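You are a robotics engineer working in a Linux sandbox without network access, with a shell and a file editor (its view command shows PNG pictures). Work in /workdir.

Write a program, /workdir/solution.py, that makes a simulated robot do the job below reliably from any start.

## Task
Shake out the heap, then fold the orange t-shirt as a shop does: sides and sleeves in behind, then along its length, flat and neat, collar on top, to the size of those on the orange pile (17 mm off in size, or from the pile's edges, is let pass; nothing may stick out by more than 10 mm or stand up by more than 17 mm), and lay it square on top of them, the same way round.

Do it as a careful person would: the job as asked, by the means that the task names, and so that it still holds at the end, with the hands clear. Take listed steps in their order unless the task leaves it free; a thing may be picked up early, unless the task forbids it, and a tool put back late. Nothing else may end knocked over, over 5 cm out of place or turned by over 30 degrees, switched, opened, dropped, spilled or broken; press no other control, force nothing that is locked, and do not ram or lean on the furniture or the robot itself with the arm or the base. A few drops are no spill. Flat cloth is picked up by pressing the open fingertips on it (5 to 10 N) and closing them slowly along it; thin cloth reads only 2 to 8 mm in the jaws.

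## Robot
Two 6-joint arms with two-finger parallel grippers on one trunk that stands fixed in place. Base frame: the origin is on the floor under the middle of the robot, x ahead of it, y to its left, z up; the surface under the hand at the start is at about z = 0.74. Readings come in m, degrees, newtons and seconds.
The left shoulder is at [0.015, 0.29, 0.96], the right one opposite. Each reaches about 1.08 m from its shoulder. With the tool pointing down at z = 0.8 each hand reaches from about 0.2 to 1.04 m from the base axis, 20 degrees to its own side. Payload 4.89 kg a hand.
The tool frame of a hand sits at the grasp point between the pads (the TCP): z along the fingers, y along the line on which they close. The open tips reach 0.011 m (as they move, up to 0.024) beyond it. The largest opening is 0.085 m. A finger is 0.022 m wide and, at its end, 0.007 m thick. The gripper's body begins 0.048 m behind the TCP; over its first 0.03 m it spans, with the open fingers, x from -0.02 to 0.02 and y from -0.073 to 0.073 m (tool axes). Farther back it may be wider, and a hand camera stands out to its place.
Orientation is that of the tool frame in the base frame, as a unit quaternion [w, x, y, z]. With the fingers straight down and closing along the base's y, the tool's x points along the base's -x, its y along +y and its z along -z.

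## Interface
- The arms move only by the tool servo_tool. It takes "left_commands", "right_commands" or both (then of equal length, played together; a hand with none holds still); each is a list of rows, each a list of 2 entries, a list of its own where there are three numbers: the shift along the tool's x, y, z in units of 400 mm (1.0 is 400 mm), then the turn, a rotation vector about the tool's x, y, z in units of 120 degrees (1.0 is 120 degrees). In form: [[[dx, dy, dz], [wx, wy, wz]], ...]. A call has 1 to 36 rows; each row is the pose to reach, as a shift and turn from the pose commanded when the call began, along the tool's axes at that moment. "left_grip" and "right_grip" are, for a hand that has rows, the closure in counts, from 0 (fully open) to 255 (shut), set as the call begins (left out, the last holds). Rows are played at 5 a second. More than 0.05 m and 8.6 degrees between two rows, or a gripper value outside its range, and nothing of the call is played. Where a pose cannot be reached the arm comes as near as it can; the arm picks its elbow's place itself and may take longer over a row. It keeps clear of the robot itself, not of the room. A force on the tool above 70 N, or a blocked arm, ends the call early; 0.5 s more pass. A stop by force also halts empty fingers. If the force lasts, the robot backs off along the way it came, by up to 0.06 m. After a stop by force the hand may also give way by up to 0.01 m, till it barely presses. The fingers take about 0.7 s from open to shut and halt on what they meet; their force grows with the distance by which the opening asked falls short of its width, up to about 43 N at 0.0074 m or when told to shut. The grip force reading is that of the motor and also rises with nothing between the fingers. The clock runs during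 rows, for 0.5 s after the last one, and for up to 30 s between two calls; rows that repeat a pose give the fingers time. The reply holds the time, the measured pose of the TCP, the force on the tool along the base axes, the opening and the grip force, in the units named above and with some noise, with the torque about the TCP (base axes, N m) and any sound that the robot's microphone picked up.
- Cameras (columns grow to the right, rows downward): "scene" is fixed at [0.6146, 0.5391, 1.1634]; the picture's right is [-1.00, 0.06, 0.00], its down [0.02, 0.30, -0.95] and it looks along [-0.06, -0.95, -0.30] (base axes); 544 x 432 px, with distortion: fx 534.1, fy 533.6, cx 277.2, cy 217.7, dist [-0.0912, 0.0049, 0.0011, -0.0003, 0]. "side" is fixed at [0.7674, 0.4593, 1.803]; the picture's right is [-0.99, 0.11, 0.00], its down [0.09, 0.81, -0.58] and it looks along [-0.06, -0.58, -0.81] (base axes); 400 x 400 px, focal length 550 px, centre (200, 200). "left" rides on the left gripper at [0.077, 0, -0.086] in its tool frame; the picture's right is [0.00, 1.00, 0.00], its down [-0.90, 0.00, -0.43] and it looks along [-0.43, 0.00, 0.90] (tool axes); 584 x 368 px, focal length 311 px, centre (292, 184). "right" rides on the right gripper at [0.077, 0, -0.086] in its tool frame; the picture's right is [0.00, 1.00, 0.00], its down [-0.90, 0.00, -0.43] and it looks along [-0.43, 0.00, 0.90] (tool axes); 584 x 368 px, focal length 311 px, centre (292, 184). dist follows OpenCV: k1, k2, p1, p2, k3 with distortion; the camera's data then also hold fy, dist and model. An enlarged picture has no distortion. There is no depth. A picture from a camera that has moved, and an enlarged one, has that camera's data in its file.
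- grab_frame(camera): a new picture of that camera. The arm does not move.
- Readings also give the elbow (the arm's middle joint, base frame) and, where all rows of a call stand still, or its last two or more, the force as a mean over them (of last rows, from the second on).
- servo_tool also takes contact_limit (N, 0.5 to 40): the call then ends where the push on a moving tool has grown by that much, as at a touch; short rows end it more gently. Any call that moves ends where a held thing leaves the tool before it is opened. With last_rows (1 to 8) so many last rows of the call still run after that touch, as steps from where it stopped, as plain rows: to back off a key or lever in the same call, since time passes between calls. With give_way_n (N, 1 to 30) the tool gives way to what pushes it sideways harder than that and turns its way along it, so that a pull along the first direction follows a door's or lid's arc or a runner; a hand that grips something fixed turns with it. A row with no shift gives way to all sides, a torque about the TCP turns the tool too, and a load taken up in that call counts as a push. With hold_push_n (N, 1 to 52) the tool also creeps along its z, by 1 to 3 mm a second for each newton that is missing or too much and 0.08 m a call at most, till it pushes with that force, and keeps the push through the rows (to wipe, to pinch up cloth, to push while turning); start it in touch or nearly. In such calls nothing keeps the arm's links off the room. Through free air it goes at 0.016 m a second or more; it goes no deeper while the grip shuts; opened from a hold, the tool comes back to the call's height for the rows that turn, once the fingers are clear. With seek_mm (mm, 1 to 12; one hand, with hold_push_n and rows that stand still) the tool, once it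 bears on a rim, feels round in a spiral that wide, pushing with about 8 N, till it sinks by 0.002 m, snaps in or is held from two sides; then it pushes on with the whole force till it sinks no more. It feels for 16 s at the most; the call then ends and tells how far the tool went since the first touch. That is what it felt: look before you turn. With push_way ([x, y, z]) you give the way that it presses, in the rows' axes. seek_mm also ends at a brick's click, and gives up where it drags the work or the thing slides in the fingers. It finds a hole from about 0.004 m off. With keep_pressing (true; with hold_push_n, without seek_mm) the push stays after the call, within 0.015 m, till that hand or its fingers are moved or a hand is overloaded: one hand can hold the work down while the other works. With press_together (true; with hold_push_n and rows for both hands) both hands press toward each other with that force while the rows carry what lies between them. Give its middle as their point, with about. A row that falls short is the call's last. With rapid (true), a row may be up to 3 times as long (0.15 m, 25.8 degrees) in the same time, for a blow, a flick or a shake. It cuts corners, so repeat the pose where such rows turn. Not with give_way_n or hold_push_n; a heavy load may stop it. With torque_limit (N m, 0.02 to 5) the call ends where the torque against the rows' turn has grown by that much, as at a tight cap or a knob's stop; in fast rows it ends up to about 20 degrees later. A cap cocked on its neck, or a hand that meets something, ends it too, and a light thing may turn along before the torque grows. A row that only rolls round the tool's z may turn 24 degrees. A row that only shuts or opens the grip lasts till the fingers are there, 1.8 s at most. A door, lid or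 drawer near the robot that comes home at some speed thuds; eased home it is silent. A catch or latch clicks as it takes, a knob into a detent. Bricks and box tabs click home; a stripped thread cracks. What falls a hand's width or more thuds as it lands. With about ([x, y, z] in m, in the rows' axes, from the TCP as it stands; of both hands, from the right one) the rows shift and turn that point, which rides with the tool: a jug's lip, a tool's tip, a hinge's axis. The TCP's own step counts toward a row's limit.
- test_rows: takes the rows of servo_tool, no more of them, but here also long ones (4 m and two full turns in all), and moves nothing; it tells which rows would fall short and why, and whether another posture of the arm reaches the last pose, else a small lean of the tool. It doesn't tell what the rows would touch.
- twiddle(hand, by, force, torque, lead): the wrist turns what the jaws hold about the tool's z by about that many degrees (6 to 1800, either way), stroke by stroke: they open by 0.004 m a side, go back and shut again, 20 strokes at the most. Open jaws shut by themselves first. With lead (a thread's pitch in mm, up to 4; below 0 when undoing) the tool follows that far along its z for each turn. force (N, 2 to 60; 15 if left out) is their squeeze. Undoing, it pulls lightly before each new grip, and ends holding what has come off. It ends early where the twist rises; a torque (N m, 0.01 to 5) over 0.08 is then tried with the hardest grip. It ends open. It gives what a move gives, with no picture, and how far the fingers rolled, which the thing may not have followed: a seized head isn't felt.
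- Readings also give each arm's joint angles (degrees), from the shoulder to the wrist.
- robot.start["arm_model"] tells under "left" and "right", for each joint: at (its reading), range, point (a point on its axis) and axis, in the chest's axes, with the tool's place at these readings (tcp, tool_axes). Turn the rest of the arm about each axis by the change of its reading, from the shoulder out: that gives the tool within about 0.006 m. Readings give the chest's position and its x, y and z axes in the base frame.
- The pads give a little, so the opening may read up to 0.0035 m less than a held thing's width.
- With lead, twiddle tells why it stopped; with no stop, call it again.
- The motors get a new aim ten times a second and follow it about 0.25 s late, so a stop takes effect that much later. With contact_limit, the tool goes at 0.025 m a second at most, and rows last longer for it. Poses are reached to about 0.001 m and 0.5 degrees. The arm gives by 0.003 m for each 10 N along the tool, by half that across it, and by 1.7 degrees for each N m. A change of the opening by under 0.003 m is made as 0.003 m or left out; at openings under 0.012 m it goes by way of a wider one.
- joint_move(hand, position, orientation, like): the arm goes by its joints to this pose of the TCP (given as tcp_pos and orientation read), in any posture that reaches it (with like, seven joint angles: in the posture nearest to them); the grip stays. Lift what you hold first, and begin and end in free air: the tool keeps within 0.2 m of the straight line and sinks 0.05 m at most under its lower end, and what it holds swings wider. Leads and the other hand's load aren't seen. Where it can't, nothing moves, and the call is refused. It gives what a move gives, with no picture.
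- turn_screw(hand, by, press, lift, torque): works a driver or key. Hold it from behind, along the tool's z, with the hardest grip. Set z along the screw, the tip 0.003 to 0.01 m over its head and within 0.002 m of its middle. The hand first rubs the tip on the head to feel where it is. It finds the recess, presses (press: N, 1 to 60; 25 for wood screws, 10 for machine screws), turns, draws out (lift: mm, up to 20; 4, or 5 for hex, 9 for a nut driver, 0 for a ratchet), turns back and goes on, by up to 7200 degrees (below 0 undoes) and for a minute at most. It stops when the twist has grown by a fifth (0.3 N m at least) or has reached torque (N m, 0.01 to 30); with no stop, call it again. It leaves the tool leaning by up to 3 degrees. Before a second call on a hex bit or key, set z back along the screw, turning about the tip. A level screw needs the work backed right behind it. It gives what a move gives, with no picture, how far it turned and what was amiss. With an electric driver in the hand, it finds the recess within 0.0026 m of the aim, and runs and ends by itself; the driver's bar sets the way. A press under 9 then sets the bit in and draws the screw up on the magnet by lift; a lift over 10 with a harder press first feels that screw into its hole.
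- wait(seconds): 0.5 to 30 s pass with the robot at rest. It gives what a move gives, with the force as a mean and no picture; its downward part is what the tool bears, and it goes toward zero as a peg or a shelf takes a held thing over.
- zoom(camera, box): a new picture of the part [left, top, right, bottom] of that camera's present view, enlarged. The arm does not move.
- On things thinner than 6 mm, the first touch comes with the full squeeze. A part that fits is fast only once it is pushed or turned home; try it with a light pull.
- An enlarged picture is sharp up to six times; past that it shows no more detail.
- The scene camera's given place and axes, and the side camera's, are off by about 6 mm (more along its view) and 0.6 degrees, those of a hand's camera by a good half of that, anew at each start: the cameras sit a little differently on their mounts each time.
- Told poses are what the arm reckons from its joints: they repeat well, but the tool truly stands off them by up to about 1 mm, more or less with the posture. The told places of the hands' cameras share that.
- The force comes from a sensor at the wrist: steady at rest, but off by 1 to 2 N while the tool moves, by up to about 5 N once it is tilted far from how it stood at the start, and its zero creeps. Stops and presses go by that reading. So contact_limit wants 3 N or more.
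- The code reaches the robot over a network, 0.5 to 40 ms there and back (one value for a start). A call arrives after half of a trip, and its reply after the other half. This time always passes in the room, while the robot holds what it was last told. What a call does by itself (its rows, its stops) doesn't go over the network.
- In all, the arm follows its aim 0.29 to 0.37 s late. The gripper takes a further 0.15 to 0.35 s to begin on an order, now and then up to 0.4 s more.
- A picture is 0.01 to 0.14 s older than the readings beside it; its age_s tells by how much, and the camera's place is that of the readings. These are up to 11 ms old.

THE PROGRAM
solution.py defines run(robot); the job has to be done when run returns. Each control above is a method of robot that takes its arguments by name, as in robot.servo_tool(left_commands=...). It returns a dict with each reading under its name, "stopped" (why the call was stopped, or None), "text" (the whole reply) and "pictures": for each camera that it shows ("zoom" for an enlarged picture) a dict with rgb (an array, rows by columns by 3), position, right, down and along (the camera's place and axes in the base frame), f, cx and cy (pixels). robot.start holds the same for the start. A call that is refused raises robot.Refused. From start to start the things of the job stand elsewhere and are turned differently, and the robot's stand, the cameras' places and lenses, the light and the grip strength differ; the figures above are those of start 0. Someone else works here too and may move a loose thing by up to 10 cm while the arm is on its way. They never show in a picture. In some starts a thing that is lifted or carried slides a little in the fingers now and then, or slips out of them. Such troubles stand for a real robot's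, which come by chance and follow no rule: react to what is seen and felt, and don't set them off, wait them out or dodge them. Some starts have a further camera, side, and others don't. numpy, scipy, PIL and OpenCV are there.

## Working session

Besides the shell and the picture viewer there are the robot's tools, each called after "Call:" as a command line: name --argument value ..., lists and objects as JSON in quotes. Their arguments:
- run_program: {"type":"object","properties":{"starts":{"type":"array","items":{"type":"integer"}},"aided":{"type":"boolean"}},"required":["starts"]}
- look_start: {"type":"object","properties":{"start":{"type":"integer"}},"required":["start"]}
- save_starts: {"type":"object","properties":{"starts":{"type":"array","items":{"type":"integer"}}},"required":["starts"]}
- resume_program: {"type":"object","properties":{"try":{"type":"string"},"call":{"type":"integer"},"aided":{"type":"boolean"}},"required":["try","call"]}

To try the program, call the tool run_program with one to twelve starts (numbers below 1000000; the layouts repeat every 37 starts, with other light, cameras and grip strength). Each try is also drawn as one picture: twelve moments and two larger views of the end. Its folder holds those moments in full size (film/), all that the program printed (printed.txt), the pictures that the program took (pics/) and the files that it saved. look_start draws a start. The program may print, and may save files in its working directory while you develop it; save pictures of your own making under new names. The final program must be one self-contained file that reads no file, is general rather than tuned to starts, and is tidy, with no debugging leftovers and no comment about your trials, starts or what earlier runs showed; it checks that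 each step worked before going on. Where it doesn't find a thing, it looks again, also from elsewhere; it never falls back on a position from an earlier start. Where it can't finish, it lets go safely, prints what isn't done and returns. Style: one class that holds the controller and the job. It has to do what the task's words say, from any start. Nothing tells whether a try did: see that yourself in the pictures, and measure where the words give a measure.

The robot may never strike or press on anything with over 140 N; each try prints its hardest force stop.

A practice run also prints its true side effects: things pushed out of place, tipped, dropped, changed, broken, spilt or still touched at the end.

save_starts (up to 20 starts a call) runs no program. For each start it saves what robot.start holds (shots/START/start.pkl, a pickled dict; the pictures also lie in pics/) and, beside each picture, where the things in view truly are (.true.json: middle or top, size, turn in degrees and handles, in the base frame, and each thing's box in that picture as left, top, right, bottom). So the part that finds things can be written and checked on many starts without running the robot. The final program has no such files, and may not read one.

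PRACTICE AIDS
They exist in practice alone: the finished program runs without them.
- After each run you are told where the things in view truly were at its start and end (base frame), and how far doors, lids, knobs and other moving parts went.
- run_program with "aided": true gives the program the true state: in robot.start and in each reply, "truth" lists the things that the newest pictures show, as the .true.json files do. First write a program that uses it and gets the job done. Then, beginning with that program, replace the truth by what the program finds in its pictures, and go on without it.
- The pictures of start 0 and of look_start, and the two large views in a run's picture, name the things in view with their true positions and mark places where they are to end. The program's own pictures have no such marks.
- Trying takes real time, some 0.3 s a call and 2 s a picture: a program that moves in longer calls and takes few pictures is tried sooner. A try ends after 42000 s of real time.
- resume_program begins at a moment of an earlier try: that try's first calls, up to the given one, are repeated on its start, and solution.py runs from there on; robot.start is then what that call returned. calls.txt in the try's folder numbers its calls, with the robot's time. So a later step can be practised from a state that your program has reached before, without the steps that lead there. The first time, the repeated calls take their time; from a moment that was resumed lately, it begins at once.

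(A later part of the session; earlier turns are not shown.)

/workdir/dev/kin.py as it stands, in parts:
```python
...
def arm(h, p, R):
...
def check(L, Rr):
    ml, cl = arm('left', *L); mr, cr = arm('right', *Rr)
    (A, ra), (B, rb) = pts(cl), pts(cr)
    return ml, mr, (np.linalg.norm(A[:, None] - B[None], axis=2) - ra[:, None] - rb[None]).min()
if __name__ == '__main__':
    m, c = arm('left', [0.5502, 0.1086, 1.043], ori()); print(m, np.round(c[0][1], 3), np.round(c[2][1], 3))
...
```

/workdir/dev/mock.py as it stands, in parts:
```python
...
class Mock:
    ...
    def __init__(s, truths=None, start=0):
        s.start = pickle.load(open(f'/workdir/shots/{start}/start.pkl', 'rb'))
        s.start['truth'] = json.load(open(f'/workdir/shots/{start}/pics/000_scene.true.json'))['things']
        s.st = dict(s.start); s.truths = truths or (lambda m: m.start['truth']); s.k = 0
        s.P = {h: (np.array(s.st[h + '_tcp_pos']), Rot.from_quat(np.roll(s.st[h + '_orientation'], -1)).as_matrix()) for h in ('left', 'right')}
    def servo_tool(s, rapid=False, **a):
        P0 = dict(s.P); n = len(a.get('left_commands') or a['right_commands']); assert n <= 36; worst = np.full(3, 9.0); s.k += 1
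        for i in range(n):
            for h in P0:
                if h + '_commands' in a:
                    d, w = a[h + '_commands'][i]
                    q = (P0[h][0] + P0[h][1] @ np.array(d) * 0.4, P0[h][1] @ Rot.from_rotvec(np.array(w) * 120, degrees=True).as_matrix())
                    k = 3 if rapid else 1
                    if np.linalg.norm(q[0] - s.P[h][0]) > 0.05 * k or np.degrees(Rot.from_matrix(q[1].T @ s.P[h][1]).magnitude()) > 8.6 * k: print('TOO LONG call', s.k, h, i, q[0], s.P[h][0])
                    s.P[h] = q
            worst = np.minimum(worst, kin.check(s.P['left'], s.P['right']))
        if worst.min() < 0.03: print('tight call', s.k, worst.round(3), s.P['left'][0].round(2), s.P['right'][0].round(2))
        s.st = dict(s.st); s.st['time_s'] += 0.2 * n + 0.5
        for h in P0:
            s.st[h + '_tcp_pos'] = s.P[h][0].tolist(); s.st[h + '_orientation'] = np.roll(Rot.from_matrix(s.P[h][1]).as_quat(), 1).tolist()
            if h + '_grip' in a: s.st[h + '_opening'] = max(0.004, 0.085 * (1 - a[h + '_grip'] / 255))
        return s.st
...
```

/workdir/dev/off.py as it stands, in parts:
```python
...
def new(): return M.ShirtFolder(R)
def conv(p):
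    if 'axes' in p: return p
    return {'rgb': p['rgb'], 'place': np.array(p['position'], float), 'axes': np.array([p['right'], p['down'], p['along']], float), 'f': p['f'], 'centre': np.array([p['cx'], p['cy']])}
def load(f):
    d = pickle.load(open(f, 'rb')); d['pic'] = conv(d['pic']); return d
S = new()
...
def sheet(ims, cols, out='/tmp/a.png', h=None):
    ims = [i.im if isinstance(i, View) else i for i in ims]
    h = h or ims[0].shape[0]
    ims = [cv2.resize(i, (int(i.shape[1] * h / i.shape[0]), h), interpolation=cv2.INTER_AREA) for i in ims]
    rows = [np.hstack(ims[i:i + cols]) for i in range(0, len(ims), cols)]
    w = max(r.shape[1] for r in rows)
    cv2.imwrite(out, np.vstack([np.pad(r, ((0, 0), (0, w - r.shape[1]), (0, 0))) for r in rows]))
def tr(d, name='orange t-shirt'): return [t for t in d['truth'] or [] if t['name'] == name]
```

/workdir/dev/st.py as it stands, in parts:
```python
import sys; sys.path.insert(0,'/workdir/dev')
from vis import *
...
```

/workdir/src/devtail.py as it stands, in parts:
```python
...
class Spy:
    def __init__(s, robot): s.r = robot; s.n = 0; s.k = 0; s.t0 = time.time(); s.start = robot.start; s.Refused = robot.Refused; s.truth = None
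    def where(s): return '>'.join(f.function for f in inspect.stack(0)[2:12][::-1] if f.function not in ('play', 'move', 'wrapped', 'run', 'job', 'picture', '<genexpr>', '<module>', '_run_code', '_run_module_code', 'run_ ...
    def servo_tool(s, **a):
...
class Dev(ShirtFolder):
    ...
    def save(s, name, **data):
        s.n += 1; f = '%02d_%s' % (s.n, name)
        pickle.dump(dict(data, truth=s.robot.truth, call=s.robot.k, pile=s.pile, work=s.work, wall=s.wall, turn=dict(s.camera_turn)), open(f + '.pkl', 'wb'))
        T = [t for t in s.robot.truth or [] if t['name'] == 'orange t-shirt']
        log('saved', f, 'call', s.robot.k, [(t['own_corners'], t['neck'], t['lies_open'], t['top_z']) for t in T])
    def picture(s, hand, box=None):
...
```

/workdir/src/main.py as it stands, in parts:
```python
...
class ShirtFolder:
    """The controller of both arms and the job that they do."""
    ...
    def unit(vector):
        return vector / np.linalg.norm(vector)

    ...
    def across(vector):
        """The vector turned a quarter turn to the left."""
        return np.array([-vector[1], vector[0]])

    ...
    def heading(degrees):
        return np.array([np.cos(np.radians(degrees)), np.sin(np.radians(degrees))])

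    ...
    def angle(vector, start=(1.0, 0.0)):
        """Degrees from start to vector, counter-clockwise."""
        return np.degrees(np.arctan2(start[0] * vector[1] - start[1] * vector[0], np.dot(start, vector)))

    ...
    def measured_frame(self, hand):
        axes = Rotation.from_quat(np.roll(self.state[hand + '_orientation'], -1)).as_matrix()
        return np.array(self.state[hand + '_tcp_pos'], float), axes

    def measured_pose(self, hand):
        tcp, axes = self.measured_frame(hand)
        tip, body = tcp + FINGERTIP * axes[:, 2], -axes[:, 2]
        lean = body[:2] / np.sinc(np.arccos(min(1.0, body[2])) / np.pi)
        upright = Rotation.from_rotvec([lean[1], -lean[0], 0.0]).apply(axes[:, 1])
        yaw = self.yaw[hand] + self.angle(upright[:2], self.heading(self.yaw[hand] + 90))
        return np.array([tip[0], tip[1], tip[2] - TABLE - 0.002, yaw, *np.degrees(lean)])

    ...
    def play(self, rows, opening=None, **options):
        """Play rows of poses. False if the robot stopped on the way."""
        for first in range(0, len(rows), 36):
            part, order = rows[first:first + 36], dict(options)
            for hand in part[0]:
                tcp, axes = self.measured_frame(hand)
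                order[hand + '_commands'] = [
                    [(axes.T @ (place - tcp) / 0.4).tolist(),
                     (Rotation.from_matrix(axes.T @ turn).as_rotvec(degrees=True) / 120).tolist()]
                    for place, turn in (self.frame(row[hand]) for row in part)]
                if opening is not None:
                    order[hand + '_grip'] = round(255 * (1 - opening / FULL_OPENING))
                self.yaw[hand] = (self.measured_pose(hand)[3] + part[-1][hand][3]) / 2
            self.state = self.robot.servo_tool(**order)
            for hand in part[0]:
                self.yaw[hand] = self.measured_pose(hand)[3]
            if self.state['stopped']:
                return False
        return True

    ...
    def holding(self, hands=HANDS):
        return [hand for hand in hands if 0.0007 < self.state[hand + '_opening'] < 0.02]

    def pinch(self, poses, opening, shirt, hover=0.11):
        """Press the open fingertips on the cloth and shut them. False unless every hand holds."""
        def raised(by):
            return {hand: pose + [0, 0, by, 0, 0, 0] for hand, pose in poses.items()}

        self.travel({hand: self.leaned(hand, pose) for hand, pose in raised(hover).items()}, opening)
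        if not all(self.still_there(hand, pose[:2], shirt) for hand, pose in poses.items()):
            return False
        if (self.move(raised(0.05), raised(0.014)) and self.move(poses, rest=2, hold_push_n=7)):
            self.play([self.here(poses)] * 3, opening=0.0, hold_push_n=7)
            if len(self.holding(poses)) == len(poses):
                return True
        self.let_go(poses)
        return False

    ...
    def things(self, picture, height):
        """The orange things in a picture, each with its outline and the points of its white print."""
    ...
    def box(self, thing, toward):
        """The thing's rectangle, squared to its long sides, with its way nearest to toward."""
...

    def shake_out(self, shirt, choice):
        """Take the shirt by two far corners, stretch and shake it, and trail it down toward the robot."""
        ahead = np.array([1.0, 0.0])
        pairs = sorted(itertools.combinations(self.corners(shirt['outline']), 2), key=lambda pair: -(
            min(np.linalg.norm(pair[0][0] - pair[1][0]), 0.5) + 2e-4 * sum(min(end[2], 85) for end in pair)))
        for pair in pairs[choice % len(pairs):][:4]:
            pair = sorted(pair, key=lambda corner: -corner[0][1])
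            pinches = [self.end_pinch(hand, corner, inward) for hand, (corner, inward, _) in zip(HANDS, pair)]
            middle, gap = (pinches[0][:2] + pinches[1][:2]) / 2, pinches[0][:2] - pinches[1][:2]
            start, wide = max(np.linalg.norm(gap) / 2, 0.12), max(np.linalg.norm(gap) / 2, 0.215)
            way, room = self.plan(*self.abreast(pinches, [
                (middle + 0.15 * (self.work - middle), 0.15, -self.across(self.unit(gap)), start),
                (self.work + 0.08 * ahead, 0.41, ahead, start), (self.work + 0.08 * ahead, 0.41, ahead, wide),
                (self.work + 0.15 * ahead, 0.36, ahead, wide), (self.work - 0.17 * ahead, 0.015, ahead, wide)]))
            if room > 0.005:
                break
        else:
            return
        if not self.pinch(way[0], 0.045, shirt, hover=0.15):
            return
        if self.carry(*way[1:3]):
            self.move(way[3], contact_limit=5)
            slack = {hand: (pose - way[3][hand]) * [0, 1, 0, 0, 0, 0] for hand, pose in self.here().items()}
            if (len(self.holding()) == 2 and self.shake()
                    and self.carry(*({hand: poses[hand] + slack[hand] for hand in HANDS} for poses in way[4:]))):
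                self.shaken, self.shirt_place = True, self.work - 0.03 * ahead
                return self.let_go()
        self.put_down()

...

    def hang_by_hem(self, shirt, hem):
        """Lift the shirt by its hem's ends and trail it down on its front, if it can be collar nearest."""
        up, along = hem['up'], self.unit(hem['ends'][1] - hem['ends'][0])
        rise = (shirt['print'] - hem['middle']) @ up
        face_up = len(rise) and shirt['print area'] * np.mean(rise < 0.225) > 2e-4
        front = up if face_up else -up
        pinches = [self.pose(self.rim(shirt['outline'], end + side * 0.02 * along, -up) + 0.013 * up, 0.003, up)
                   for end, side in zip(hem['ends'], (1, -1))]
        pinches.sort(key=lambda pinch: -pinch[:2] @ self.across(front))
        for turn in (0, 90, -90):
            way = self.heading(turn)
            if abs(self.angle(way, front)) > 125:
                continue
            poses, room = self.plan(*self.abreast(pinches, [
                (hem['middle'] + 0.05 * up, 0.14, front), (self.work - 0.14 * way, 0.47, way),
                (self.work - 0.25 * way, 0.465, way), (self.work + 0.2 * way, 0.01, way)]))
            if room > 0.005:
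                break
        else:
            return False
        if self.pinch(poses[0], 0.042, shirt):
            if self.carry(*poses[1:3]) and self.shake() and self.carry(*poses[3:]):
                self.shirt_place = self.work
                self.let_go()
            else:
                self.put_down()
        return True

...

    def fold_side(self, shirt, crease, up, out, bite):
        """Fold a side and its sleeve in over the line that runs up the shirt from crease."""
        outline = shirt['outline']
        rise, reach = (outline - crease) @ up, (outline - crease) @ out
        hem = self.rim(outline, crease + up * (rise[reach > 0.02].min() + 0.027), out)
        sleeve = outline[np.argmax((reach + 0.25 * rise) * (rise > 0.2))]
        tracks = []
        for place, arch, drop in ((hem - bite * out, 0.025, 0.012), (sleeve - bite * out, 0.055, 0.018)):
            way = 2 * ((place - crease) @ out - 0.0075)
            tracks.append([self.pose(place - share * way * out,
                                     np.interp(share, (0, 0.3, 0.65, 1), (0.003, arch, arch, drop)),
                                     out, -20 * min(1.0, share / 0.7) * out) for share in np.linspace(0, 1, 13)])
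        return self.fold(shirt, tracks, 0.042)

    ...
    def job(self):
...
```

View /tmp/a.png

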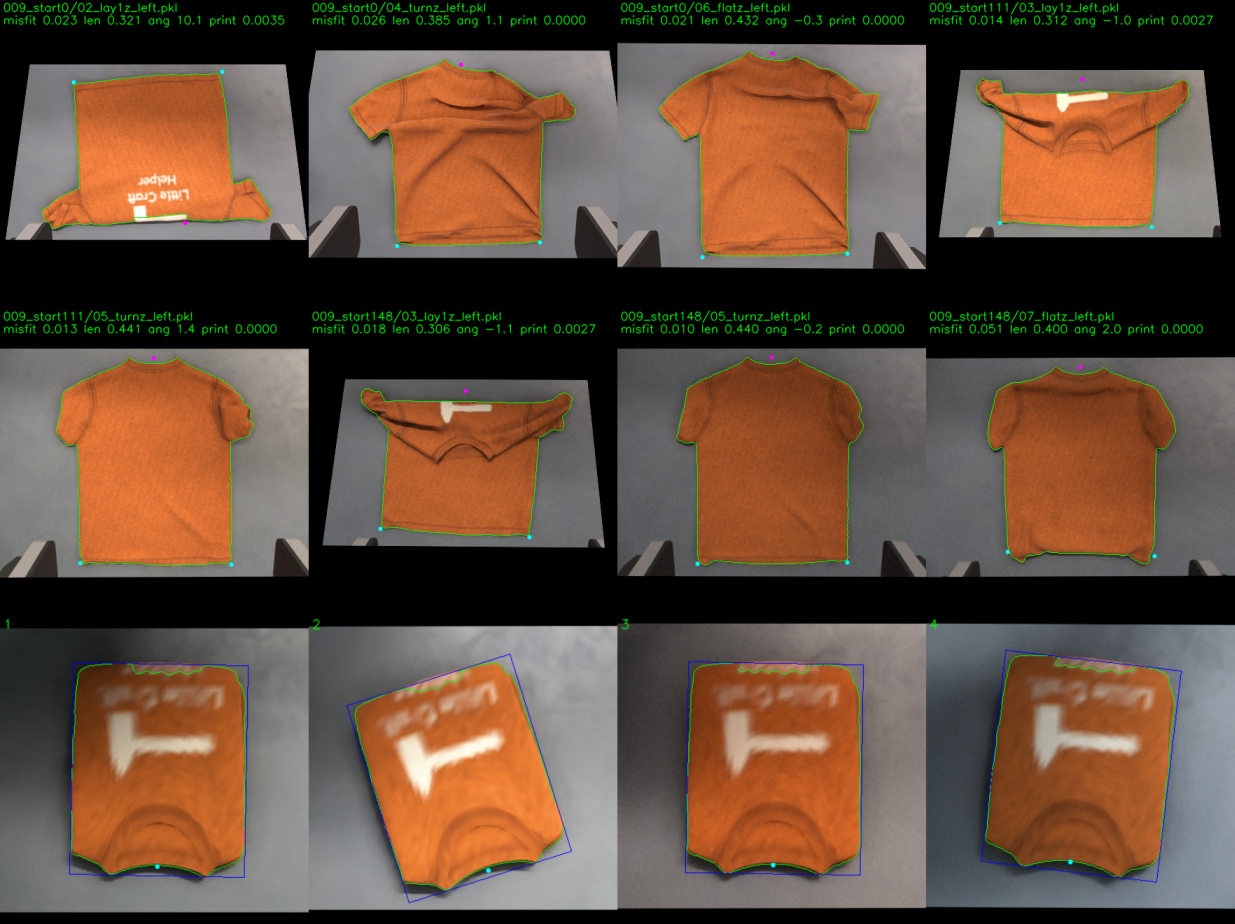

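```bash
cd /workdir && cat dev/kin.py && cat > dev/sim.py <<'EOF'
"""Kinematic robot with a toy cloth and rendered hand pictures: finds code errors and reach trouble offline."""
import sys, os, pickle, json, inspect, numpy as np, cv2
from scipy.spatial.transform import Rotation as Rot
from scipy.ndimage import gaussian_filter
sys.path.insert(0, '/workdir/dev'); import kin, off
from off import S
H = ('left', 'right')
rng = np.random.default_rng(0)
TEX = gaussian_filter(rng.normal(size=(1400, 2000)), 1.5).astype(np.float32); TEX /= TEX.std()
def fill(poly, step=0.001):
    lo = poly.min(0); m = np.zeros(tuple(((poly.max(0) - lo) / step + 2).astype(int)), np.uint8)
    cv2.fillPoly(m, [np.round((poly - lo) / step).astype(np.int32)[:, ::-1].copy()], 1)
    return np.argwhere(m) * step + lo
half = [(0, .16), (.29, .16), (.285, .195), (.31, .21), (.40, .185), (.42, .10), (.44, .045), (.428, .02)]
SH = fill(np.array(half + [(a, -b) for a, b in half[::-1]]))
PR = ((SH[:, 0] > .19) & (SH[:, 0] < .25) & (np.abs(SH[:, 1]) < .06) & (np.sin(SH[:, 1] * 400) > 0.3)) | ((SH[:, 0] > .29) & (SH[:, 0] < .305) & (np.abs(SH[:, 1]) < .055))
_d = off.load('/workdir/runs/005_start1/06_heapz_right.pkl'); _t = off.tr(_d)[0]
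HEAP = min(S.things(_d['pic'], 0.004), key=lambda t: np.linalg.norm(t['middle'] - _t['centre'][:2]))['outline']; HC = np.array(_t['own_corners'] + [_t['neck']])[:, :2]
def rigid(A, B):
    a, b = A.mean(0), B.mean(0); z = ((B - b) @ [1, 1j] * np.conj((A - a) @ [1, 1j])).sum(); t = np.angle(z)
    return lambda P: (P - a) @ np.array([[np.cos(t), np.sin(t)], [-np.sin(t), np.cos(t)]]) + b
WALLS = {0: -.59, 1: -.635, 2: -.59, 3: -.59, 4: -.64, 5: -.59, 6: -.59, 7: -.785, 8: -.795, 9: -.638, 10: -.595, 13: -.638, 26: -.787}
class Sim:
    class Refused(Exception): pass
    def __init__(s, start=0, quiet=False):
        s.start = pickle.load(open(f'/workdir/shots/{start}/start.pkl', 'rb'))
        T = json.load(open(f'/workdir/shots/{start}/pics/000_scene.true.json'))['things']
        for c in ('right', 'left', 'side'):
            f = f'/workdir/shots/{start}/pics/000_{c}.true.json'
            if os.path.exists(f): T += json.load(open(f))['things']
        p = max((t for t in T if t['name'].startswith('folded orange')), key=lambda t: t['centre'][2]); h = [t for t in T if t['name'] == 'orange t-shirt'][0]
        s.pc, s.pw = np.array(p['centre'][:2]), S.heading(p['yaw'] + 90); A = np.array([s.pw, S.across(s.pw)])
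        hp = [(-.11, .085), (-.1, .09), (.098, .09), (.11, .045), (.1, 0)]
        own = fill(np.array(hp + [(a, -b) for a, b in hp[::-1]])); s.pile = own @ A + s.pc; s.pile_print = (own[:, 0] < -.03) & (own[:, 0] > -.06) & (np.abs(own[:, 1]) < .05)
        s.wall = WALLS.get(start, min(-0.59, s.pile[:, 1].min() - 0.045))
        s.cloth = fill(rigid(HC, np.array(h['own_corners'] + [h['neck']])[:, :2])(HEAP)); s.white = np.zeros(len(s.cloth), bool); s.front = s.white.copy(); s.level = 0.004
        s.st = dict(s.start); s.k = 0; s.notes = []; s.grabbed = None; s.pics = 0
        s.P = {h: (np.array(s.st[h + '_tcp_pos']), Rot.from_quat(np.roll(s.st[h + '_orientation'], -1)).as_matrix()) for h in H}
        s.err = {h: Rot.from_rotvec(np.random.default_rng(start).normal(size=3) * 0.008) for h in H}
        s.trail = []
    def tip(s, h): return s.P[h][0] + 0.023 * s.P[h][1][:, 2]
    def note(s, *a): s.notes.append(' '.join(map(str, a)))
    def servo_tool(s, rapid=False, **a):
        names = [f.function for f in inspect.stack(0)]; where = '>'.join(n for n in names[::-1] if n not in ('play', 'move', 'wrapped', 'run', 'job', 'servo_tool', '<module>', 'one', 'carry'))[-50:]
        P0 = dict(s.P); n = len(a.get('left_commands') or a['right_commands']); assert n <= 36; worst = np.full(4, 9.0); s.k += 1
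        moving = [h for h in H if h + '_commands' in a]
        if a.get(moving[0] + '_grip') == 255 and a.get('hold_push_n'):
            s.grabbed = {h: s.tip(h)[:2] for h in moving}; s.trail = []; s.who = names
            for h in moving:
                if np.linalg.norm(s.cloth - s.grabbed[h], axis=1).min() > 0.002: s.note('pinch off cloth', where, h)
        elif s.grabbed and a.get(moving[0] + '_grip', 255) < 250: s.drop(); s.grabbed = None
        for i in range(n):
            for h in moving:
                d, w = a[h + '_commands'][i]
                q = (P0[h][0] + P0[h][1] @ np.array(d) * 0.4, P0[h][1] @ Rot.from_rotvec(np.array(w) * 120, degrees=True).as_matrix())
                k = 3 if rapid else 1
                if np.linalg.norm(q[0] - s.P[h][0]) > 0.05 * k or np.degrees(Rot.from_matrix(q[1].T @ s.P[h][1]).magnitude()) > 8.6 * k: s.note('TOO LONG', where, h, i, np.linalg.norm(q[0] - s.P[h][0]).round(3))
                s.P[h] = q
            s.trail.append({h: s.tip(h) for h in H})
            worst = np.minimum(worst, [*kin.check(s.P['left'], s.P['right']), s.wall_room()])
        if worst.min() < 0.008: s.note('tight', s.k, where, worst.round(3), s.P['left'][0].round(2), s.P['right'][0].round(2))
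        s.st = dict(s.st, stopped=None); s.st['time_s'] += 0.2 * n + 0.5
        for h in H:
            s.st[h + '_tcp_pos'] = s.P[h][0].tolist(); s.st[h + '_orientation'] = np.roll(Rot.from_matrix(s.P[h][1]).as_quat(), 1).tolist()
            if h + '_grip' in a: s.st[h + '_opening'] = max(0.004 if s.grabbed else 0.0, 0.085 * (1 - a[h + '_grip'] / 255))
        return s.st
    def wall_room(s):
        t = off.new(); t.state = {'right_tcp_pos': s.P['right'][0], 'right_orientation': np.roll(Rot.from_matrix(s.P['right'][1]).as_quat(), 1)}; t.wall = s.wall
        return t.arm('right', t.measured_pose('right'))[0]['wall']
    def drop(s):
        a = np.array(list(s.grabbed.values())); b = np.array([s.tip(h)[:2] for h in s.grabbed]); mid = b.mean(0)
        if len(a) == 1: s.cloth = s.cloth + b[0] - a[0]; return
        way = S.across(S.unit(b[0] - b[1])); way *= np.sign(way @ (mid - (s.trail[-8]['left'] + s.trail[-8]['right'])[:2] / 2))
        if 'shake_out' in s.who:
            A = np.array([way, S.across(way)]); s.cloth = (np.c_[np.where(SH[:, 0] > .31, .62 - SH[:, 0], SH[:, 0]), SH[:, 1]] - [.32, 0]) @ A + mid; s.white = PR.copy(); s.front = SH[:, 0] > .28
        elif 'hang_by_hem' in s.who:
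            A = np.array([-way, S.across(way)]); s.cloth = (SH - [.012, 0]) @ A + mid; s.white = PR.copy(); s.front = PR & False
        elif 'fold' in s.who:
            out = S.unit((a - b).mean(0)); m = (a + b).mean(0) / 2 - 0.0075 * out * ('fold_side' in s.who) - 0.011 * out * ('fold_side' not in s.who); r = (s.cloth - m) @ out
            keep = (0 if 'fold_side' in s.who else 0.0)
            s.cloth = np.where((r > 0)[:, None], s.cloth - 2 * r[:, None] * out, s.cloth) if 'fold_side' in s.who else np.where((r > 0.011)[:, None], s.cloth - (2 * r[:, None] - 0.022) * out, s.cloth)
            if 'fold_side' not in s.who: s.front = r > 0.011; s.level = 0.015
        else:
            s.cloth = rigid(a, b)(s.cloth); s.level = 0.055 if np.linalg.norm(s.cloth.mean(0) - s.pc) < 0.1 else 0.015
    def render(s, hand, box=None):
        tcp, R = s.P[hand]; pos = tcp + R @ [0.077, 0, -0.086]; ax = np.array([[0, 1, 0], [-.903, 0, -.43], [-.43, 0, .903]]); told = ax @ R.T; true = s.err[hand].apply(ax) @ R.T
        f, c, (w, h) = 310.7, np.array([292., 184.]), (584, 368)
        if box is not None:
            k = min(6, 700 / max(box[2] - box[0], box[3] - box[1])); f *= k; c = (c - box[:2]) * k; w, h = int((box[2] - box[0]) * k), int((box[3] - box[1]) * k)
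        u, v = np.meshgrid(np.arange(w) + .5, np.arange(h) + .5); rays = np.stack([(u - c[0]) / f, (v - c[1]) / f, np.ones_like(u)], -1) @ true
        def hit(z): p = pos + rays * ((0.74 + z - pos[2]) / np.minimum(rays[..., 2:], -1e-3)); return p, np.stack([(p[..., 1] + 1) * 1000, p[..., 0] * 1000], -1).astype(np.float32)
        p, uv = hit(0); g = 120 * (1 - 0.1 * np.exp(-((p[..., 1] - s.wall) / 0.003) ** 2)); im = np.repeat(g[..., None], 3, 2)
        for pts, white, z in sorted([(s.pile, s.pile_print, 0.036), (s.cloth, s.white & s.front, s.level)], key=lambda t: t[2]):
            m = np.zeros((2,) + TEX.shape, np.uint8); q = np.clip(np.round((pts + [0, 1]) * 1000).astype(int), 0, np.array(TEX.shape) - 1); m[0][q[:, 0], q[:, 1]] = 1; m[1][q[white, 0], q[white, 1]] = 1
            p, uv = hit(z); a, b = (cv2.remap(cv2.morphologyEx(k, cv2.MORPH_CLOSE, np.ones((3, 3))).astype(np.float32), uv, None, cv2.INTER_LINEAR)[..., None] for k in m)
            col = (np.array([200, 95, 40]) * (1 - b) + 225 * b) * (1 + 0.03 * cv2.remap(TEX, uv, None, cv2.INTER_LINEAR))[..., None]; im = im * (1 - a) + col * a
        s.pics += 1; s.k += 1
        return {'rgb': im.clip(0, 255).astype(np.uint8), 'position': pos, 'right': told[0], 'down': told[1], 'along': told[2], 'f': f, 'cx': c[0], 'cy': c[1]}
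    def grab_frame(s, camera): return dict(s.st, pictures={camera: s.render(camera)})
    def zoom(s, camera, box): return dict(s.st, pictures={'zoom': s.render(camera, box)})
    def wait(s, seconds): return s.st
def one(n):
    import time, traceback; t0 = time.time(); r = Sim(n); s = off.M.ShirtFolder(r)
    try: s.job(); end = 'ok'
    except RuntimeError as e: end = 'FAIL %s in %s' % (e, [f.name for f in traceback.extract_tb(e.__traceback__)][2:])
    except Exception: end = traceback.format_exc()
    A = np.array([r.pw, S.across(r.pw)]); q = (r.cloth - r.pc) @ A.T
    cal = {h: np.degrees((Rot.from_rotvec(s.camera_turn[h]) * r.err[h].inv()).as_rotvec()[:2]).round(2).tolist() for h in H if s.camera_turn[h] is not None}
    return '\n   '.join(['L%d %s t=%.0f calls=%d pics=%d cpu=%.0f ext %s %s cal %s' % (n, end, r.st['time_s'], r.k, r.pics, time.time() - t0, q.min(0).round(3), q.max(0).round(3), cal)] + r.notes[:8])
if __name__ == '__main__':
    from multiprocessing import Pool
    cv2.setNumThreads(1)
    L = [int(a) for a in sys.argv[1:]] or range(37)
    if len(L) == 1: print(one(L[0]))
    else:
        with Pool(2) as p:
            for line in p.imap(one, L): print(line, flush=True)
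EOF
OMP_NUM_THREADS=1 OPENBLAS_NUM_THREADS=1 python3 dev/sim.py 0
```

```text
import numpy as np
from scipy.spatial.transform import Rotation as Rot
DOWN = np.diag([-1.0, 1.0, -1.0])
def ori(yaw=0.0, pitch=0.0, roll=0.0):
    return Rot.from_euler('z', yaw, degrees=True).as_matrix() @ Rot.from_euler('x', roll, degrees=True).as_matrix() @ Rot.from_euler('y', -pitch, degrees=True).as_matrix() @ DOWN
def arm(h, p, R):
    sg = 1 if h == 'right' else -1
    S = np.array([0.06, -0.42 * sg, 0.96]); z = R[:, 2]; p = np.asarray(p, float)
    W = p - 0.242 * z; d = W - S
    a = np.arctan2(d[1], d[0]) - sg * np.arcsin(min(1, 0.134 / np.hypot(d[0], d[1])))
    e = np.array([np.cos(a), np.sin(a), 0]); n = sg * np.array([-e[1], e[0], 0])
    a5 = np.cross(z, n) * sg; a5 /= np.linalg.norm(a5)
    P4 = W - 0.1 * a5 - 0.127 * n
    r, hh = (P4 - S) @ e, P4[2] - S[2]; L = np.hypot(r, hh)
    q = np.arctan2(hh, r) + np.arccos(np.clip((0.425**2 + L * L - 0.392**2) / (2 * 0.425 * L), -1, 1))
    E = S + 0.425 * (np.cos(q) * e + [0, 0, np.sin(q)])
    cam = p + R @ [0.077, 0, -0.086]
    caps = [(S + 0.138 * n, E + 0.138 * n, 0.055), (E + 0.15 * n, E, 0.06), (E, P4, 0.042), (P4 - 0.02 * n, P4 + 0.127 * n, 0.045), (P4 + 0.127 * n - 0.02 * a5, W, 0.045), (W - 0.02 * z, p - 0.11 * z, 0.045), (cam, cam - 0.01 * z, 0.028),
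            (p - 0.06 * z - 0.04 * R[:, 1], p - 0.06 * z + 0.04 * R[:, 1], 0.025), (p - 0.06 * z, p + 0.01 * z, 0.02)]
    return 0.817 - L, caps
def pts(caps):
    t = np.linspace(0, 1, 12)[:, None]
    return np.vstack([a + t * (b - a) for a, b, r in caps]), np.repeat([r for a, b, r in caps], 12)
def check(L, Rr):
    ml, cl = arm('left', *L); mr, cr = arm('right', *Rr)
    (A, ra), (B, rb) = pts(cl), pts(cr)
    return ml, mr, (np.linalg.norm(A[:, None] - B[None], axis=2) - ra[:, None] - rb[None]).min()
if __name__ == '__main__':
    m, c = arm('left', [0.5502, 0.1086, 1.043], ori()); print(m, np.round(c[0][1], 3), np.round(c[2][1], 3))
    print(arm('right', [0.665, -0.0232, 1.2614], ori())[0])
L0 ok t=142 calls=114 pics=47 cpu=11 ext [-0.103 -0.091] [0.118 0.09 ] cal {'left': [0.1, 0.02], 'right': [0.08, -0.06]}
```

```bash
cd /workdir && OMP_NUM_THREADS=1 OPENBLAS_NUM_THREADS=1 python3 dev/sim.py 2>&1 | cut -c1-200
```

```text
L0 ok t=142 calls=114 pics=47 cpu=10 ext [-0.103 -0.091] [0.118 0.09 ] cal {'left': [0.1, 0.02], 'right': [0.08, -0.06]}
L1 ok t=141 calls=110 pics=45 cpu=11 ext [-0.104 -0.09 ] [0.117 0.092] cal {'left': [0.07, 0.02], 'right': [0.0, -0.03]}
L2 ok t=142 calls=110 pics=45 cpu=13 ext [-0.104 -0.09 ] [0.117 0.091] cal {'left': [-0.07, 0.03], 'right': [-0.06, -0.02]}
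L3 ok t=141 calls=110 pics=45 cpu=11 ext [-0.105 -0.09 ] [0.116 0.092] cal {'left': [-0.01, -0.03], 'right': [-0.01, -0.01]}
L4 ok t=141 calls=110 pics=45 cpu=9 ext [-0.104 -0.091] [0.12  0.094] cal {'left': [0.25, 0.02], 'right': [0.24, 0.01]}
L5 ok t=144 calls=116 pics=48 cpu=10 ext [-0.105 -0.091] [0.116 0.089] cal {'left': [-0.04, -0.02], 'right': [0.0, 0.04]}
L6 ok t=144 calls=114 pics=47 cpu=7 ext [-0.104 -0.093] [0.122 0.098] cal {'left': [-0.39, -0.0], 'right': [-0.29, -0.0]}
L7 ok t=145 calls=110 pics=45 cpu=7 ext [-0.104 -0.091] [0.117 0.09 ] cal {'left': [-0.06, 0.02], 'right': [-0.01, -0.01]}
L8 FAIL the pile is out of reach in ['lay_on_pile'] t=133 calls=106 pics=46 cpu=7 ext [0.196 0.451] [0.467 0.702] cal {'left': [-0.08, 0.0], 'right': [-0.11, -0.06]}
L9 ok t=144 calls=112 pics=46 cpu=8 ext [-0.105 -0.092] [0.119 0.092] cal {'left': [-0.21, 0.0], 'right': [-0.15, -0.03]}
L10 ok t=143 calls=112 pics=46 cpu=8 ext [-0.105 -0.09 ] [0.117 0.091] cal {'left': [-0.03, 0.02], 'right': [-0.05, -0.05]}
L11 ok t=144 calls=118 pics=49 cpu=9 ext [-0.104 -0.091] [0.121 0.092] cal {'left': [0.13, 0.03], 'right': [0.14, -0.01]}
L12 ok t=144 calls=110 pics=45 cpu=8 ext [-0.105 -0.089] [0.117 0.092] cal {'left': [0.11, 0.01], 'right': [0.04, -0.01]}
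L13 FAIL the pile or the loose shirt is not to be seen in ['survey'] t=13 calls=10 pics=5 cpu=1 ext [0.043 0.093] [0.273 0.286] cal {}
L14 ok t=146 calls=118 pics=49 cpu=8 ext [-0.103 -0.093] [0.121 0.092] cal {'left': [-0.23, -0.03], 'right': [-0.11, 0.14]}
L15 ok t=142 calls=112 pics=46 cpu=10 ext [-0.104 -0.09 ] [0.117 0.093] cal {'left': [0.13, 0.0], 'right': [0.04, -0.03]}
L16 ok t=151 calls=122 pics=51 cpu=8 ext [-0.104 -0.091] [0.121 0.092] cal {'left': [0.14, 0.02], 'right': [0.07, -0.12]}
   tight 120 pen>__init__>_launch>_bootstrap>worker>lay_on_pile [0.018 0.241 0.004 0.016] [ 0.44 -0.42  0.81] [ 0.47 -0.56  0.81]
   tight 121 nit__>_launch>_bootstrap>worker>lay_on_pile>let_go [0.084 0.515 0.004 0.016] [ 0.44 -0.41  0.84] [ 0.47 -0.55  0.84]
   tight 122 nit__>_launch>_bootstrap>worker>lay_on_pile>let_go [ 0.083  0.49  -0.009  0.036] [ 0.44 -0.41  0.92] [ 0.47 -0.55  0.92]
L17 ok t=142 calls=110 pics=45 cpu=8 ext [-0.105 -0.09 ] [0.117 0.093] cal {'left': [-0.1, -0.01], 'right': [-0.13, 0.01]}
L18 ok t=141 calls=110 pics=45 cpu=7 ext [-0.104 -0.091] [0.117 0.091] cal {'left': [0.09, 0.03], 'right': [0.12, -0.02]}
L19 FAIL the pile is out of reach in ['lay_on_pile'] t=126 calls=108 pics=47 cpu=7 ext [0.205 0.178] [0.485 0.442] cal {'left': [0.08, 0.02], 'right': [0.08, -0.0]}
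L20 FAIL the pile is out of reach in ['lay_on_pile'] t=128 calls=108 pics=47 cpu=7 ext [0.262 0.199] [0.541 0.458] cal {'left': [0.16, 0.04], 'right': [0.14, -0.03]}
L21 ok t=145 calls=110 pics=45 cpu=7 ext [-0.104 -0.092] [0.12  0.095] cal {'left': [-0.27, -0.01], 'right': [-0.28, 0.03]}
   tight 1 nit__>_launch>_bootstrap>worker>survey>view>travel [ 0.186  0.104  0.245 -0.068] [0.47 0.38 1.06] [ 0.55 -0.3   1.25]
L22 ok t=148 calls=116 pics=48 cpu=7 ext [-0.104 -0.091] [0.117 0.093] cal {'left': [-0.09, 0.01], 'right': [-0.15, 0.02]}
L23 ok t=145 calls=114 pics=47 cpu=7 ext [-0.105 -0.09 ] [0.116 0.091] cal {'left': [-0.0, -0.02], 'right': [-0.01, 0.06]}
   tight 1 nit__>_launch>_bootstrap>worker>survey>view>travel [ 0.179  0.104  0.287 -0.023] [0.47 0.38 1.06] [ 0.55 -0.3   1.25]
L24 FAIL the pile or the loose shirt is not to be seen in ['survey'] t=12 calls=10 pics=5 cpu=1 ext [0.275 0.021] [0.473 0.252] cal {}
L25 ok t=141 calls=110 pics=45 cpu=7 ext [-0.105 -0.091] [0.116 0.092] cal {'left': [-0.06, 0.01], 'right': [-0.04, 0.01]}
L26 FAIL the pile is out of reach in ['lay_on_pile'] t=124 calls=100 pics=43 cpu=8 ext [0.371 0.253] [0.653 0.52 ] cal {'left': [0.24, -0.02], 'right': [0.24, -0.01]}
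L27 ok t=141 calls=110 pics=45 cpu=7 ext [-0.105 -0.091] [0.116 0.092] cal {'left': [0.07, -0.03], 'right': [0.09, 0.04]}
L28 ok t=141 calls=110 pics=45 cpu=8 ext [-0.105 -0.091] [0.117 0.09 ] cal {'left': [0.03, -0.0], 'right': [0.03, 0.02]}
L29 FAIL the pile is out of reach in ['lay_on_pile'] t=129 calls=110 pics=48 cpu=10 ext [0.276 0.151] [0.557 0.417] cal {'left': [0.02, 0.02], 'right': [-0.02, 0.02]}
L30 FAIL the pile is out of reach in ['lay_on_pile'] t=126 calls=108 pics=47 cpu=8 ext [0.261 0.107] [0.545 0.382] cal {'left': [-0.18, -0.03], 'right': [-0.16, 0.04]}
L31 ok t=141 calls=110 pics=45 cpu=9 ext [-0.105 -0.091] [0.116 0.091] cal {'left': [0.07, -0.02], 'right': [0.04, -0.0]}
L32 FAIL the pile is out of reach in ['lay_on_pile'] t=128 calls=108 pics=47 cpu=9 ext [0.06  0.447] [0.286 0.635] cal {'left': [-0.03, 0.01], 'right': [-0.04, 0.09]}
L33 ok t=147 calls=118 pics=49 cpu=9 ext [-0.104 -0.09 ] [0.117 0.09 ] cal {'left': [0.05, -0.04], 'right': [-0.04, 0.01]}
   tight 115 pen>__init__>_launch>_bootstrap>worker>lay_on_pile [0.018 0.074 0.    0.041] [ 0.61 -0.37  1.04] [ 0.58 -0.51  1.04]
   tight 116 pen>__init__>_launch>_bootstrap>worker>lay_on_pile [0.031 0.358 0.004 0.042] [ 0.39 -0.32  0.81] [ 0.36 -0.47  0.81]
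L34 ok t=146 calls=114 pics=47 cpu=8 ext [-0.103 -0.09 ] [0.125 0.096] cal {'left': [0.33, 0.02], 'right': [0.19, -0.07]}
   tight 112 pen>__init__>_launch>_bootstrap>worker>lay_on_pile [0.03  0.361 0.002 0.043] [ 0.3  -0.45  0.81] [ 0.33 -0.59  0.81]
   tight 113 nit__>_launch>_bootstrap>worker>lay_on_pile>let_go [0.113 0.631 0.002 0.047] [ 0.3  -0.44  0.84] [ 0.33 -0.59  0.85]
L35 FAIL the pile or the loose shirt is not to be seen in ['survey'] t=13 calls=10 pics=5 cpu=1 ext [0.27  0.104] [0.505 0.295] cal {}
L36 ok t=146 calls=118 pics=49 cpu=8 ext [-0.104 -0.09 ] [0.116 0.091] cal {'left': [0.01, -0.02], 'right': [-0.07, 0.0]}
   tight 118 nit__>_launch>_bootstrap>worker>lay_on_pile>let_go [ 0.103  0.5   -0.     0.03 ] [ 0.43 -0.39  0.92] [ 0.46 -0.53  0.92]
```

```bash
cd /workdir && cat > /tmp/t3.py <<'EOF'
import sys; sys.path.insert(0,'/workdir/dev')
from sim import *
from scipy.spatial import cKDTree
for n in range(37):
    r=Sim(n)
    print(n,'pile',r.pc.round(2),'dir %.0f'%S.angle(r.pw),'ymin %.3f wall %.3f'%(r.pile[:,1].min(),r.wall),'heap',r.cloth.mean(0).round(2),'gap %.3f'%cKDTree(r.pile[::7]).query(r.cloth[::7])[0].min(), 'R', np.round(r.start['right_tcp_pos'][:2],2), np.round(r.start['right_elbow'][1],2))
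ims=[cv2.imread(f'/workdir/shots/{n}/pics/000_{c}.png') for n in (13,24,35) for c in ('right','scene')]
off.sheet(ims,2,h=368)
EOF
python3 /tmp/t3.py
```

```text
0 pile [ 0.47 -0.39] dir 16 ymin -0.508 wall -0.590 heap [ 0.71 -0.09] gap 0.179 R [ 0.54 -0.38] -0.41
1 pile [ 0.43 -0.37] dir -1 ymin -0.466 wall -0.635 heap [ 0.78 -0.26] gap 0.150 R [ 0.44 -0.35] -0.39
2 pile [ 0.44 -0.26] dir 17 ymin -0.371 wall -0.590 heap [ 0.77 -0.21] gap 0.122 R [ 0.55 -0.39] -0.41
3 pile [ 0.41 -0.28] dir -1 ymin -0.375 wall -0.590 heap [ 0.73 -0.13] gap 0.132 R [ 0.52 -0.34] -0.41
4 pile [ 0.52 -0.43] dir -7 ymin -0.527 wall -0.640 heap [ 0.74 -0.17] gap 0.124 R [ 0.47 -0.39] -0.39
5 pile [ 0.42 -0.43] dir -9 ymin -0.530 wall -0.590 heap [ 0.66 -0.12] gap 0.170 R [ 0.57 -0.38] -0.41
6 pile [ 0.54 -0.36] dir -32 ymin -0.487 wall -0.590 heap [ 0.82 -0.13] gap 0.172 R [ 0.59 -0.33] -0.42
7 pile [ 0.43 -0.54] dir -13 ymin -0.650 wall -0.785 heap [ 0.72 -0.31] gap 0.160 R [ 0.44 -0.56] -0.35
8 pile [ 0.6  -0.62] dir 22 ymin -0.743 wall -0.795 heap [ 0.82 -0.33] gap 0.146 R [ 0.5 -0.5] -0.39
9 pile [ 0.52 -0.46] dir 23 ymin -0.577 wall -0.638 heap [ 0.8  -0.26] gap 0.145 R [ 0.63 -0.48] -0.44
10 pile [ 0.6  -0.39] dir 25 ymin -0.514 wall -0.595 heap [ 0.83 -0.18] gap 0.104 R [ 0.59 -0.38] -0.42
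11 pile [ 0.49 -0.4 ] dir 10 ymin -0.506 wall -0.590 heap [ 0.76 -0.12] gap 0.181 R [ 0.69 -0.41] -0.44
12 pile [ 0.44 -0.5 ] dir -16 ymin -0.612 wall -0.657 heap [ 0.79 -0.28] gap 0.182 R [ 0.57 -0.49] -0.42
13 pile [ 0.66 -0.42] dir -10 ymin -0.521 wall -0.638 heap [ 0.85 -0.25] gap 0.042 R [ 0.63 -0.48] -0.44
14 pile [ 0.51 -0.44] dir -9 ymin -0.539 wall -0.590 heap [ 0.72 -0.15] gap 0.136 R [ 0.58 -0.38] -0.42
15 pile [ 0.51 -0.4 ] dir 1 ymin -0.492 wall -0.590 heap [ 0.76 -0.2 ] gap 0.110 R [ 0.6  -0.35] -0.42
16 pile [ 0.55 -0.48] dir 11 ymin -0.593 wall -0.638 heap [ 0.74 -0.26] gap 0.079 R [ 0.49 -0.5 ] -0.38
17 pile [ 0.48 -0.38] dir -17 ymin -0.500 wall -0.590 heap [ 0.82 -0.32] gap 0.127 R [ 0.5  -0.38] -0.4
18 pile [ 0.41 -0.26] dir 5 ymin -0.358 wall -0.590 heap [ 0.74 -0.12] gap 0.134 R [ 0.56 -0.39] -0.42
19 pile [ 0.55 -0.4 ] dir 30 ymin -0.529 wall -0.590 heap [ 0.78 -0.19] gap 0.119 R [ 0.54 -0.37] -0.41
20 pile [ 0.49 -0.43] dir 28 ymin -0.561 wall -0.606 heap [ 0.79 -0.31] gap 0.123 R [ 0.56 -0.48] -0.41
21 pile [ 0.43 -0.37] dir -25 ymin -0.492 wall -0.590 heap [ 0.8  -0.29] gap 0.138 R [ 0.57 -0.56] -0.43
22 pile [ 0.38 -0.4 ] dir 13 ymin -0.506 wall -0.590 heap [ 0.75 -0.1 ] gap 0.259 R [ 0.56 -0.33] -0.41
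23 pile [ 0.46 -0.4 ] dir 0 ymin -0.487 wall -0.590 heap [ 0.82 -0.32] gap 0.151 R [ 0.51 -0.51] -0.4
24 pile [ 0.36 -0.35] dir 5 ymin -0.450 wall -0.590 heap [ 0.72 -0.18] gap 0.188 R [ 0.44 -0.35] -0.4
25 pile [ 0.5  -0.37] dir 18 ymin -0.488 wall -0.590 heap [ 0.82 -0.19] gap 0.153 R [ 0.56 -0.32] -0.41
26 pile [ 0.47 -0.56] dir 33 ymin -0.690 wall -0.787 heap [ 0.72 -0.42] gap 0.087 R [ 0.38 -0.5 ] -0.3
27 pile [ 0.45 -0.36] dir -1 ymin -0.452 wall -0.590 heap [ 0.8  -0.17] gap 0.184 R [ 0.56 -0.41] -0.42
28 pile [ 0.46 -0.39] dir -1 ymin -0.484 wall -0.590 heap [ 0.75 -0.22] gap 0.131 R [ 0.62 -0.37] -0.42
29 pile [ 0.47 -0.42] dir 30 ymin -0.544 wall -0.590 heap [ 0.7 -0.1] gap 0.188 R [ 0.59 -0.42] -0.42
30 pile [ 0.5  -0.39] dir 34 ymin -0.524 wall -0.590 heap [ 0.75 -0.12] gap 0.176 R [ 0.49 -0.35] -0.4
31 pile [ 0.42 -0.32] dir -31 ymin -0.447 wall -0.590 heap [ 0.66 -0.11] gap 0.109 R [ 0.45 -0.34] -0.4
32 pile [ 0.54 -0.51] dir 2 ymin -0.601 wall -0.646 heap [ 0.76 -0.15] gap 0.212 R [ 0.65 -0.44] -0.44
33 pile [ 0.47 -0.43] dir -13 ymin -0.536 wall -0.590 heap [ 0.82 -0.21] gap 0.204 R [ 0.5  -0.39] -0.4
34 pile [ 0.41 -0.51] dir 11 ymin -0.619 wall -0.664 heap [ 0.81 -0.34] gap 0.218 R [ 0.55 -0.5 ] -0.41
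35 pile [ 0.36 -0.3 ] dir -6 ymin -0.395 wall -0.590 heap [ 0.77 -0.14] gap 0.209 R [ 0.59 -0.35] -0.42
36 pile [ 0.54 -0.47] dir 13 ymin -0.577 wall -0.622 heap [ 0.83 -0.27] gap 0.150 R [ 0.53 -0.45] -0.41
```

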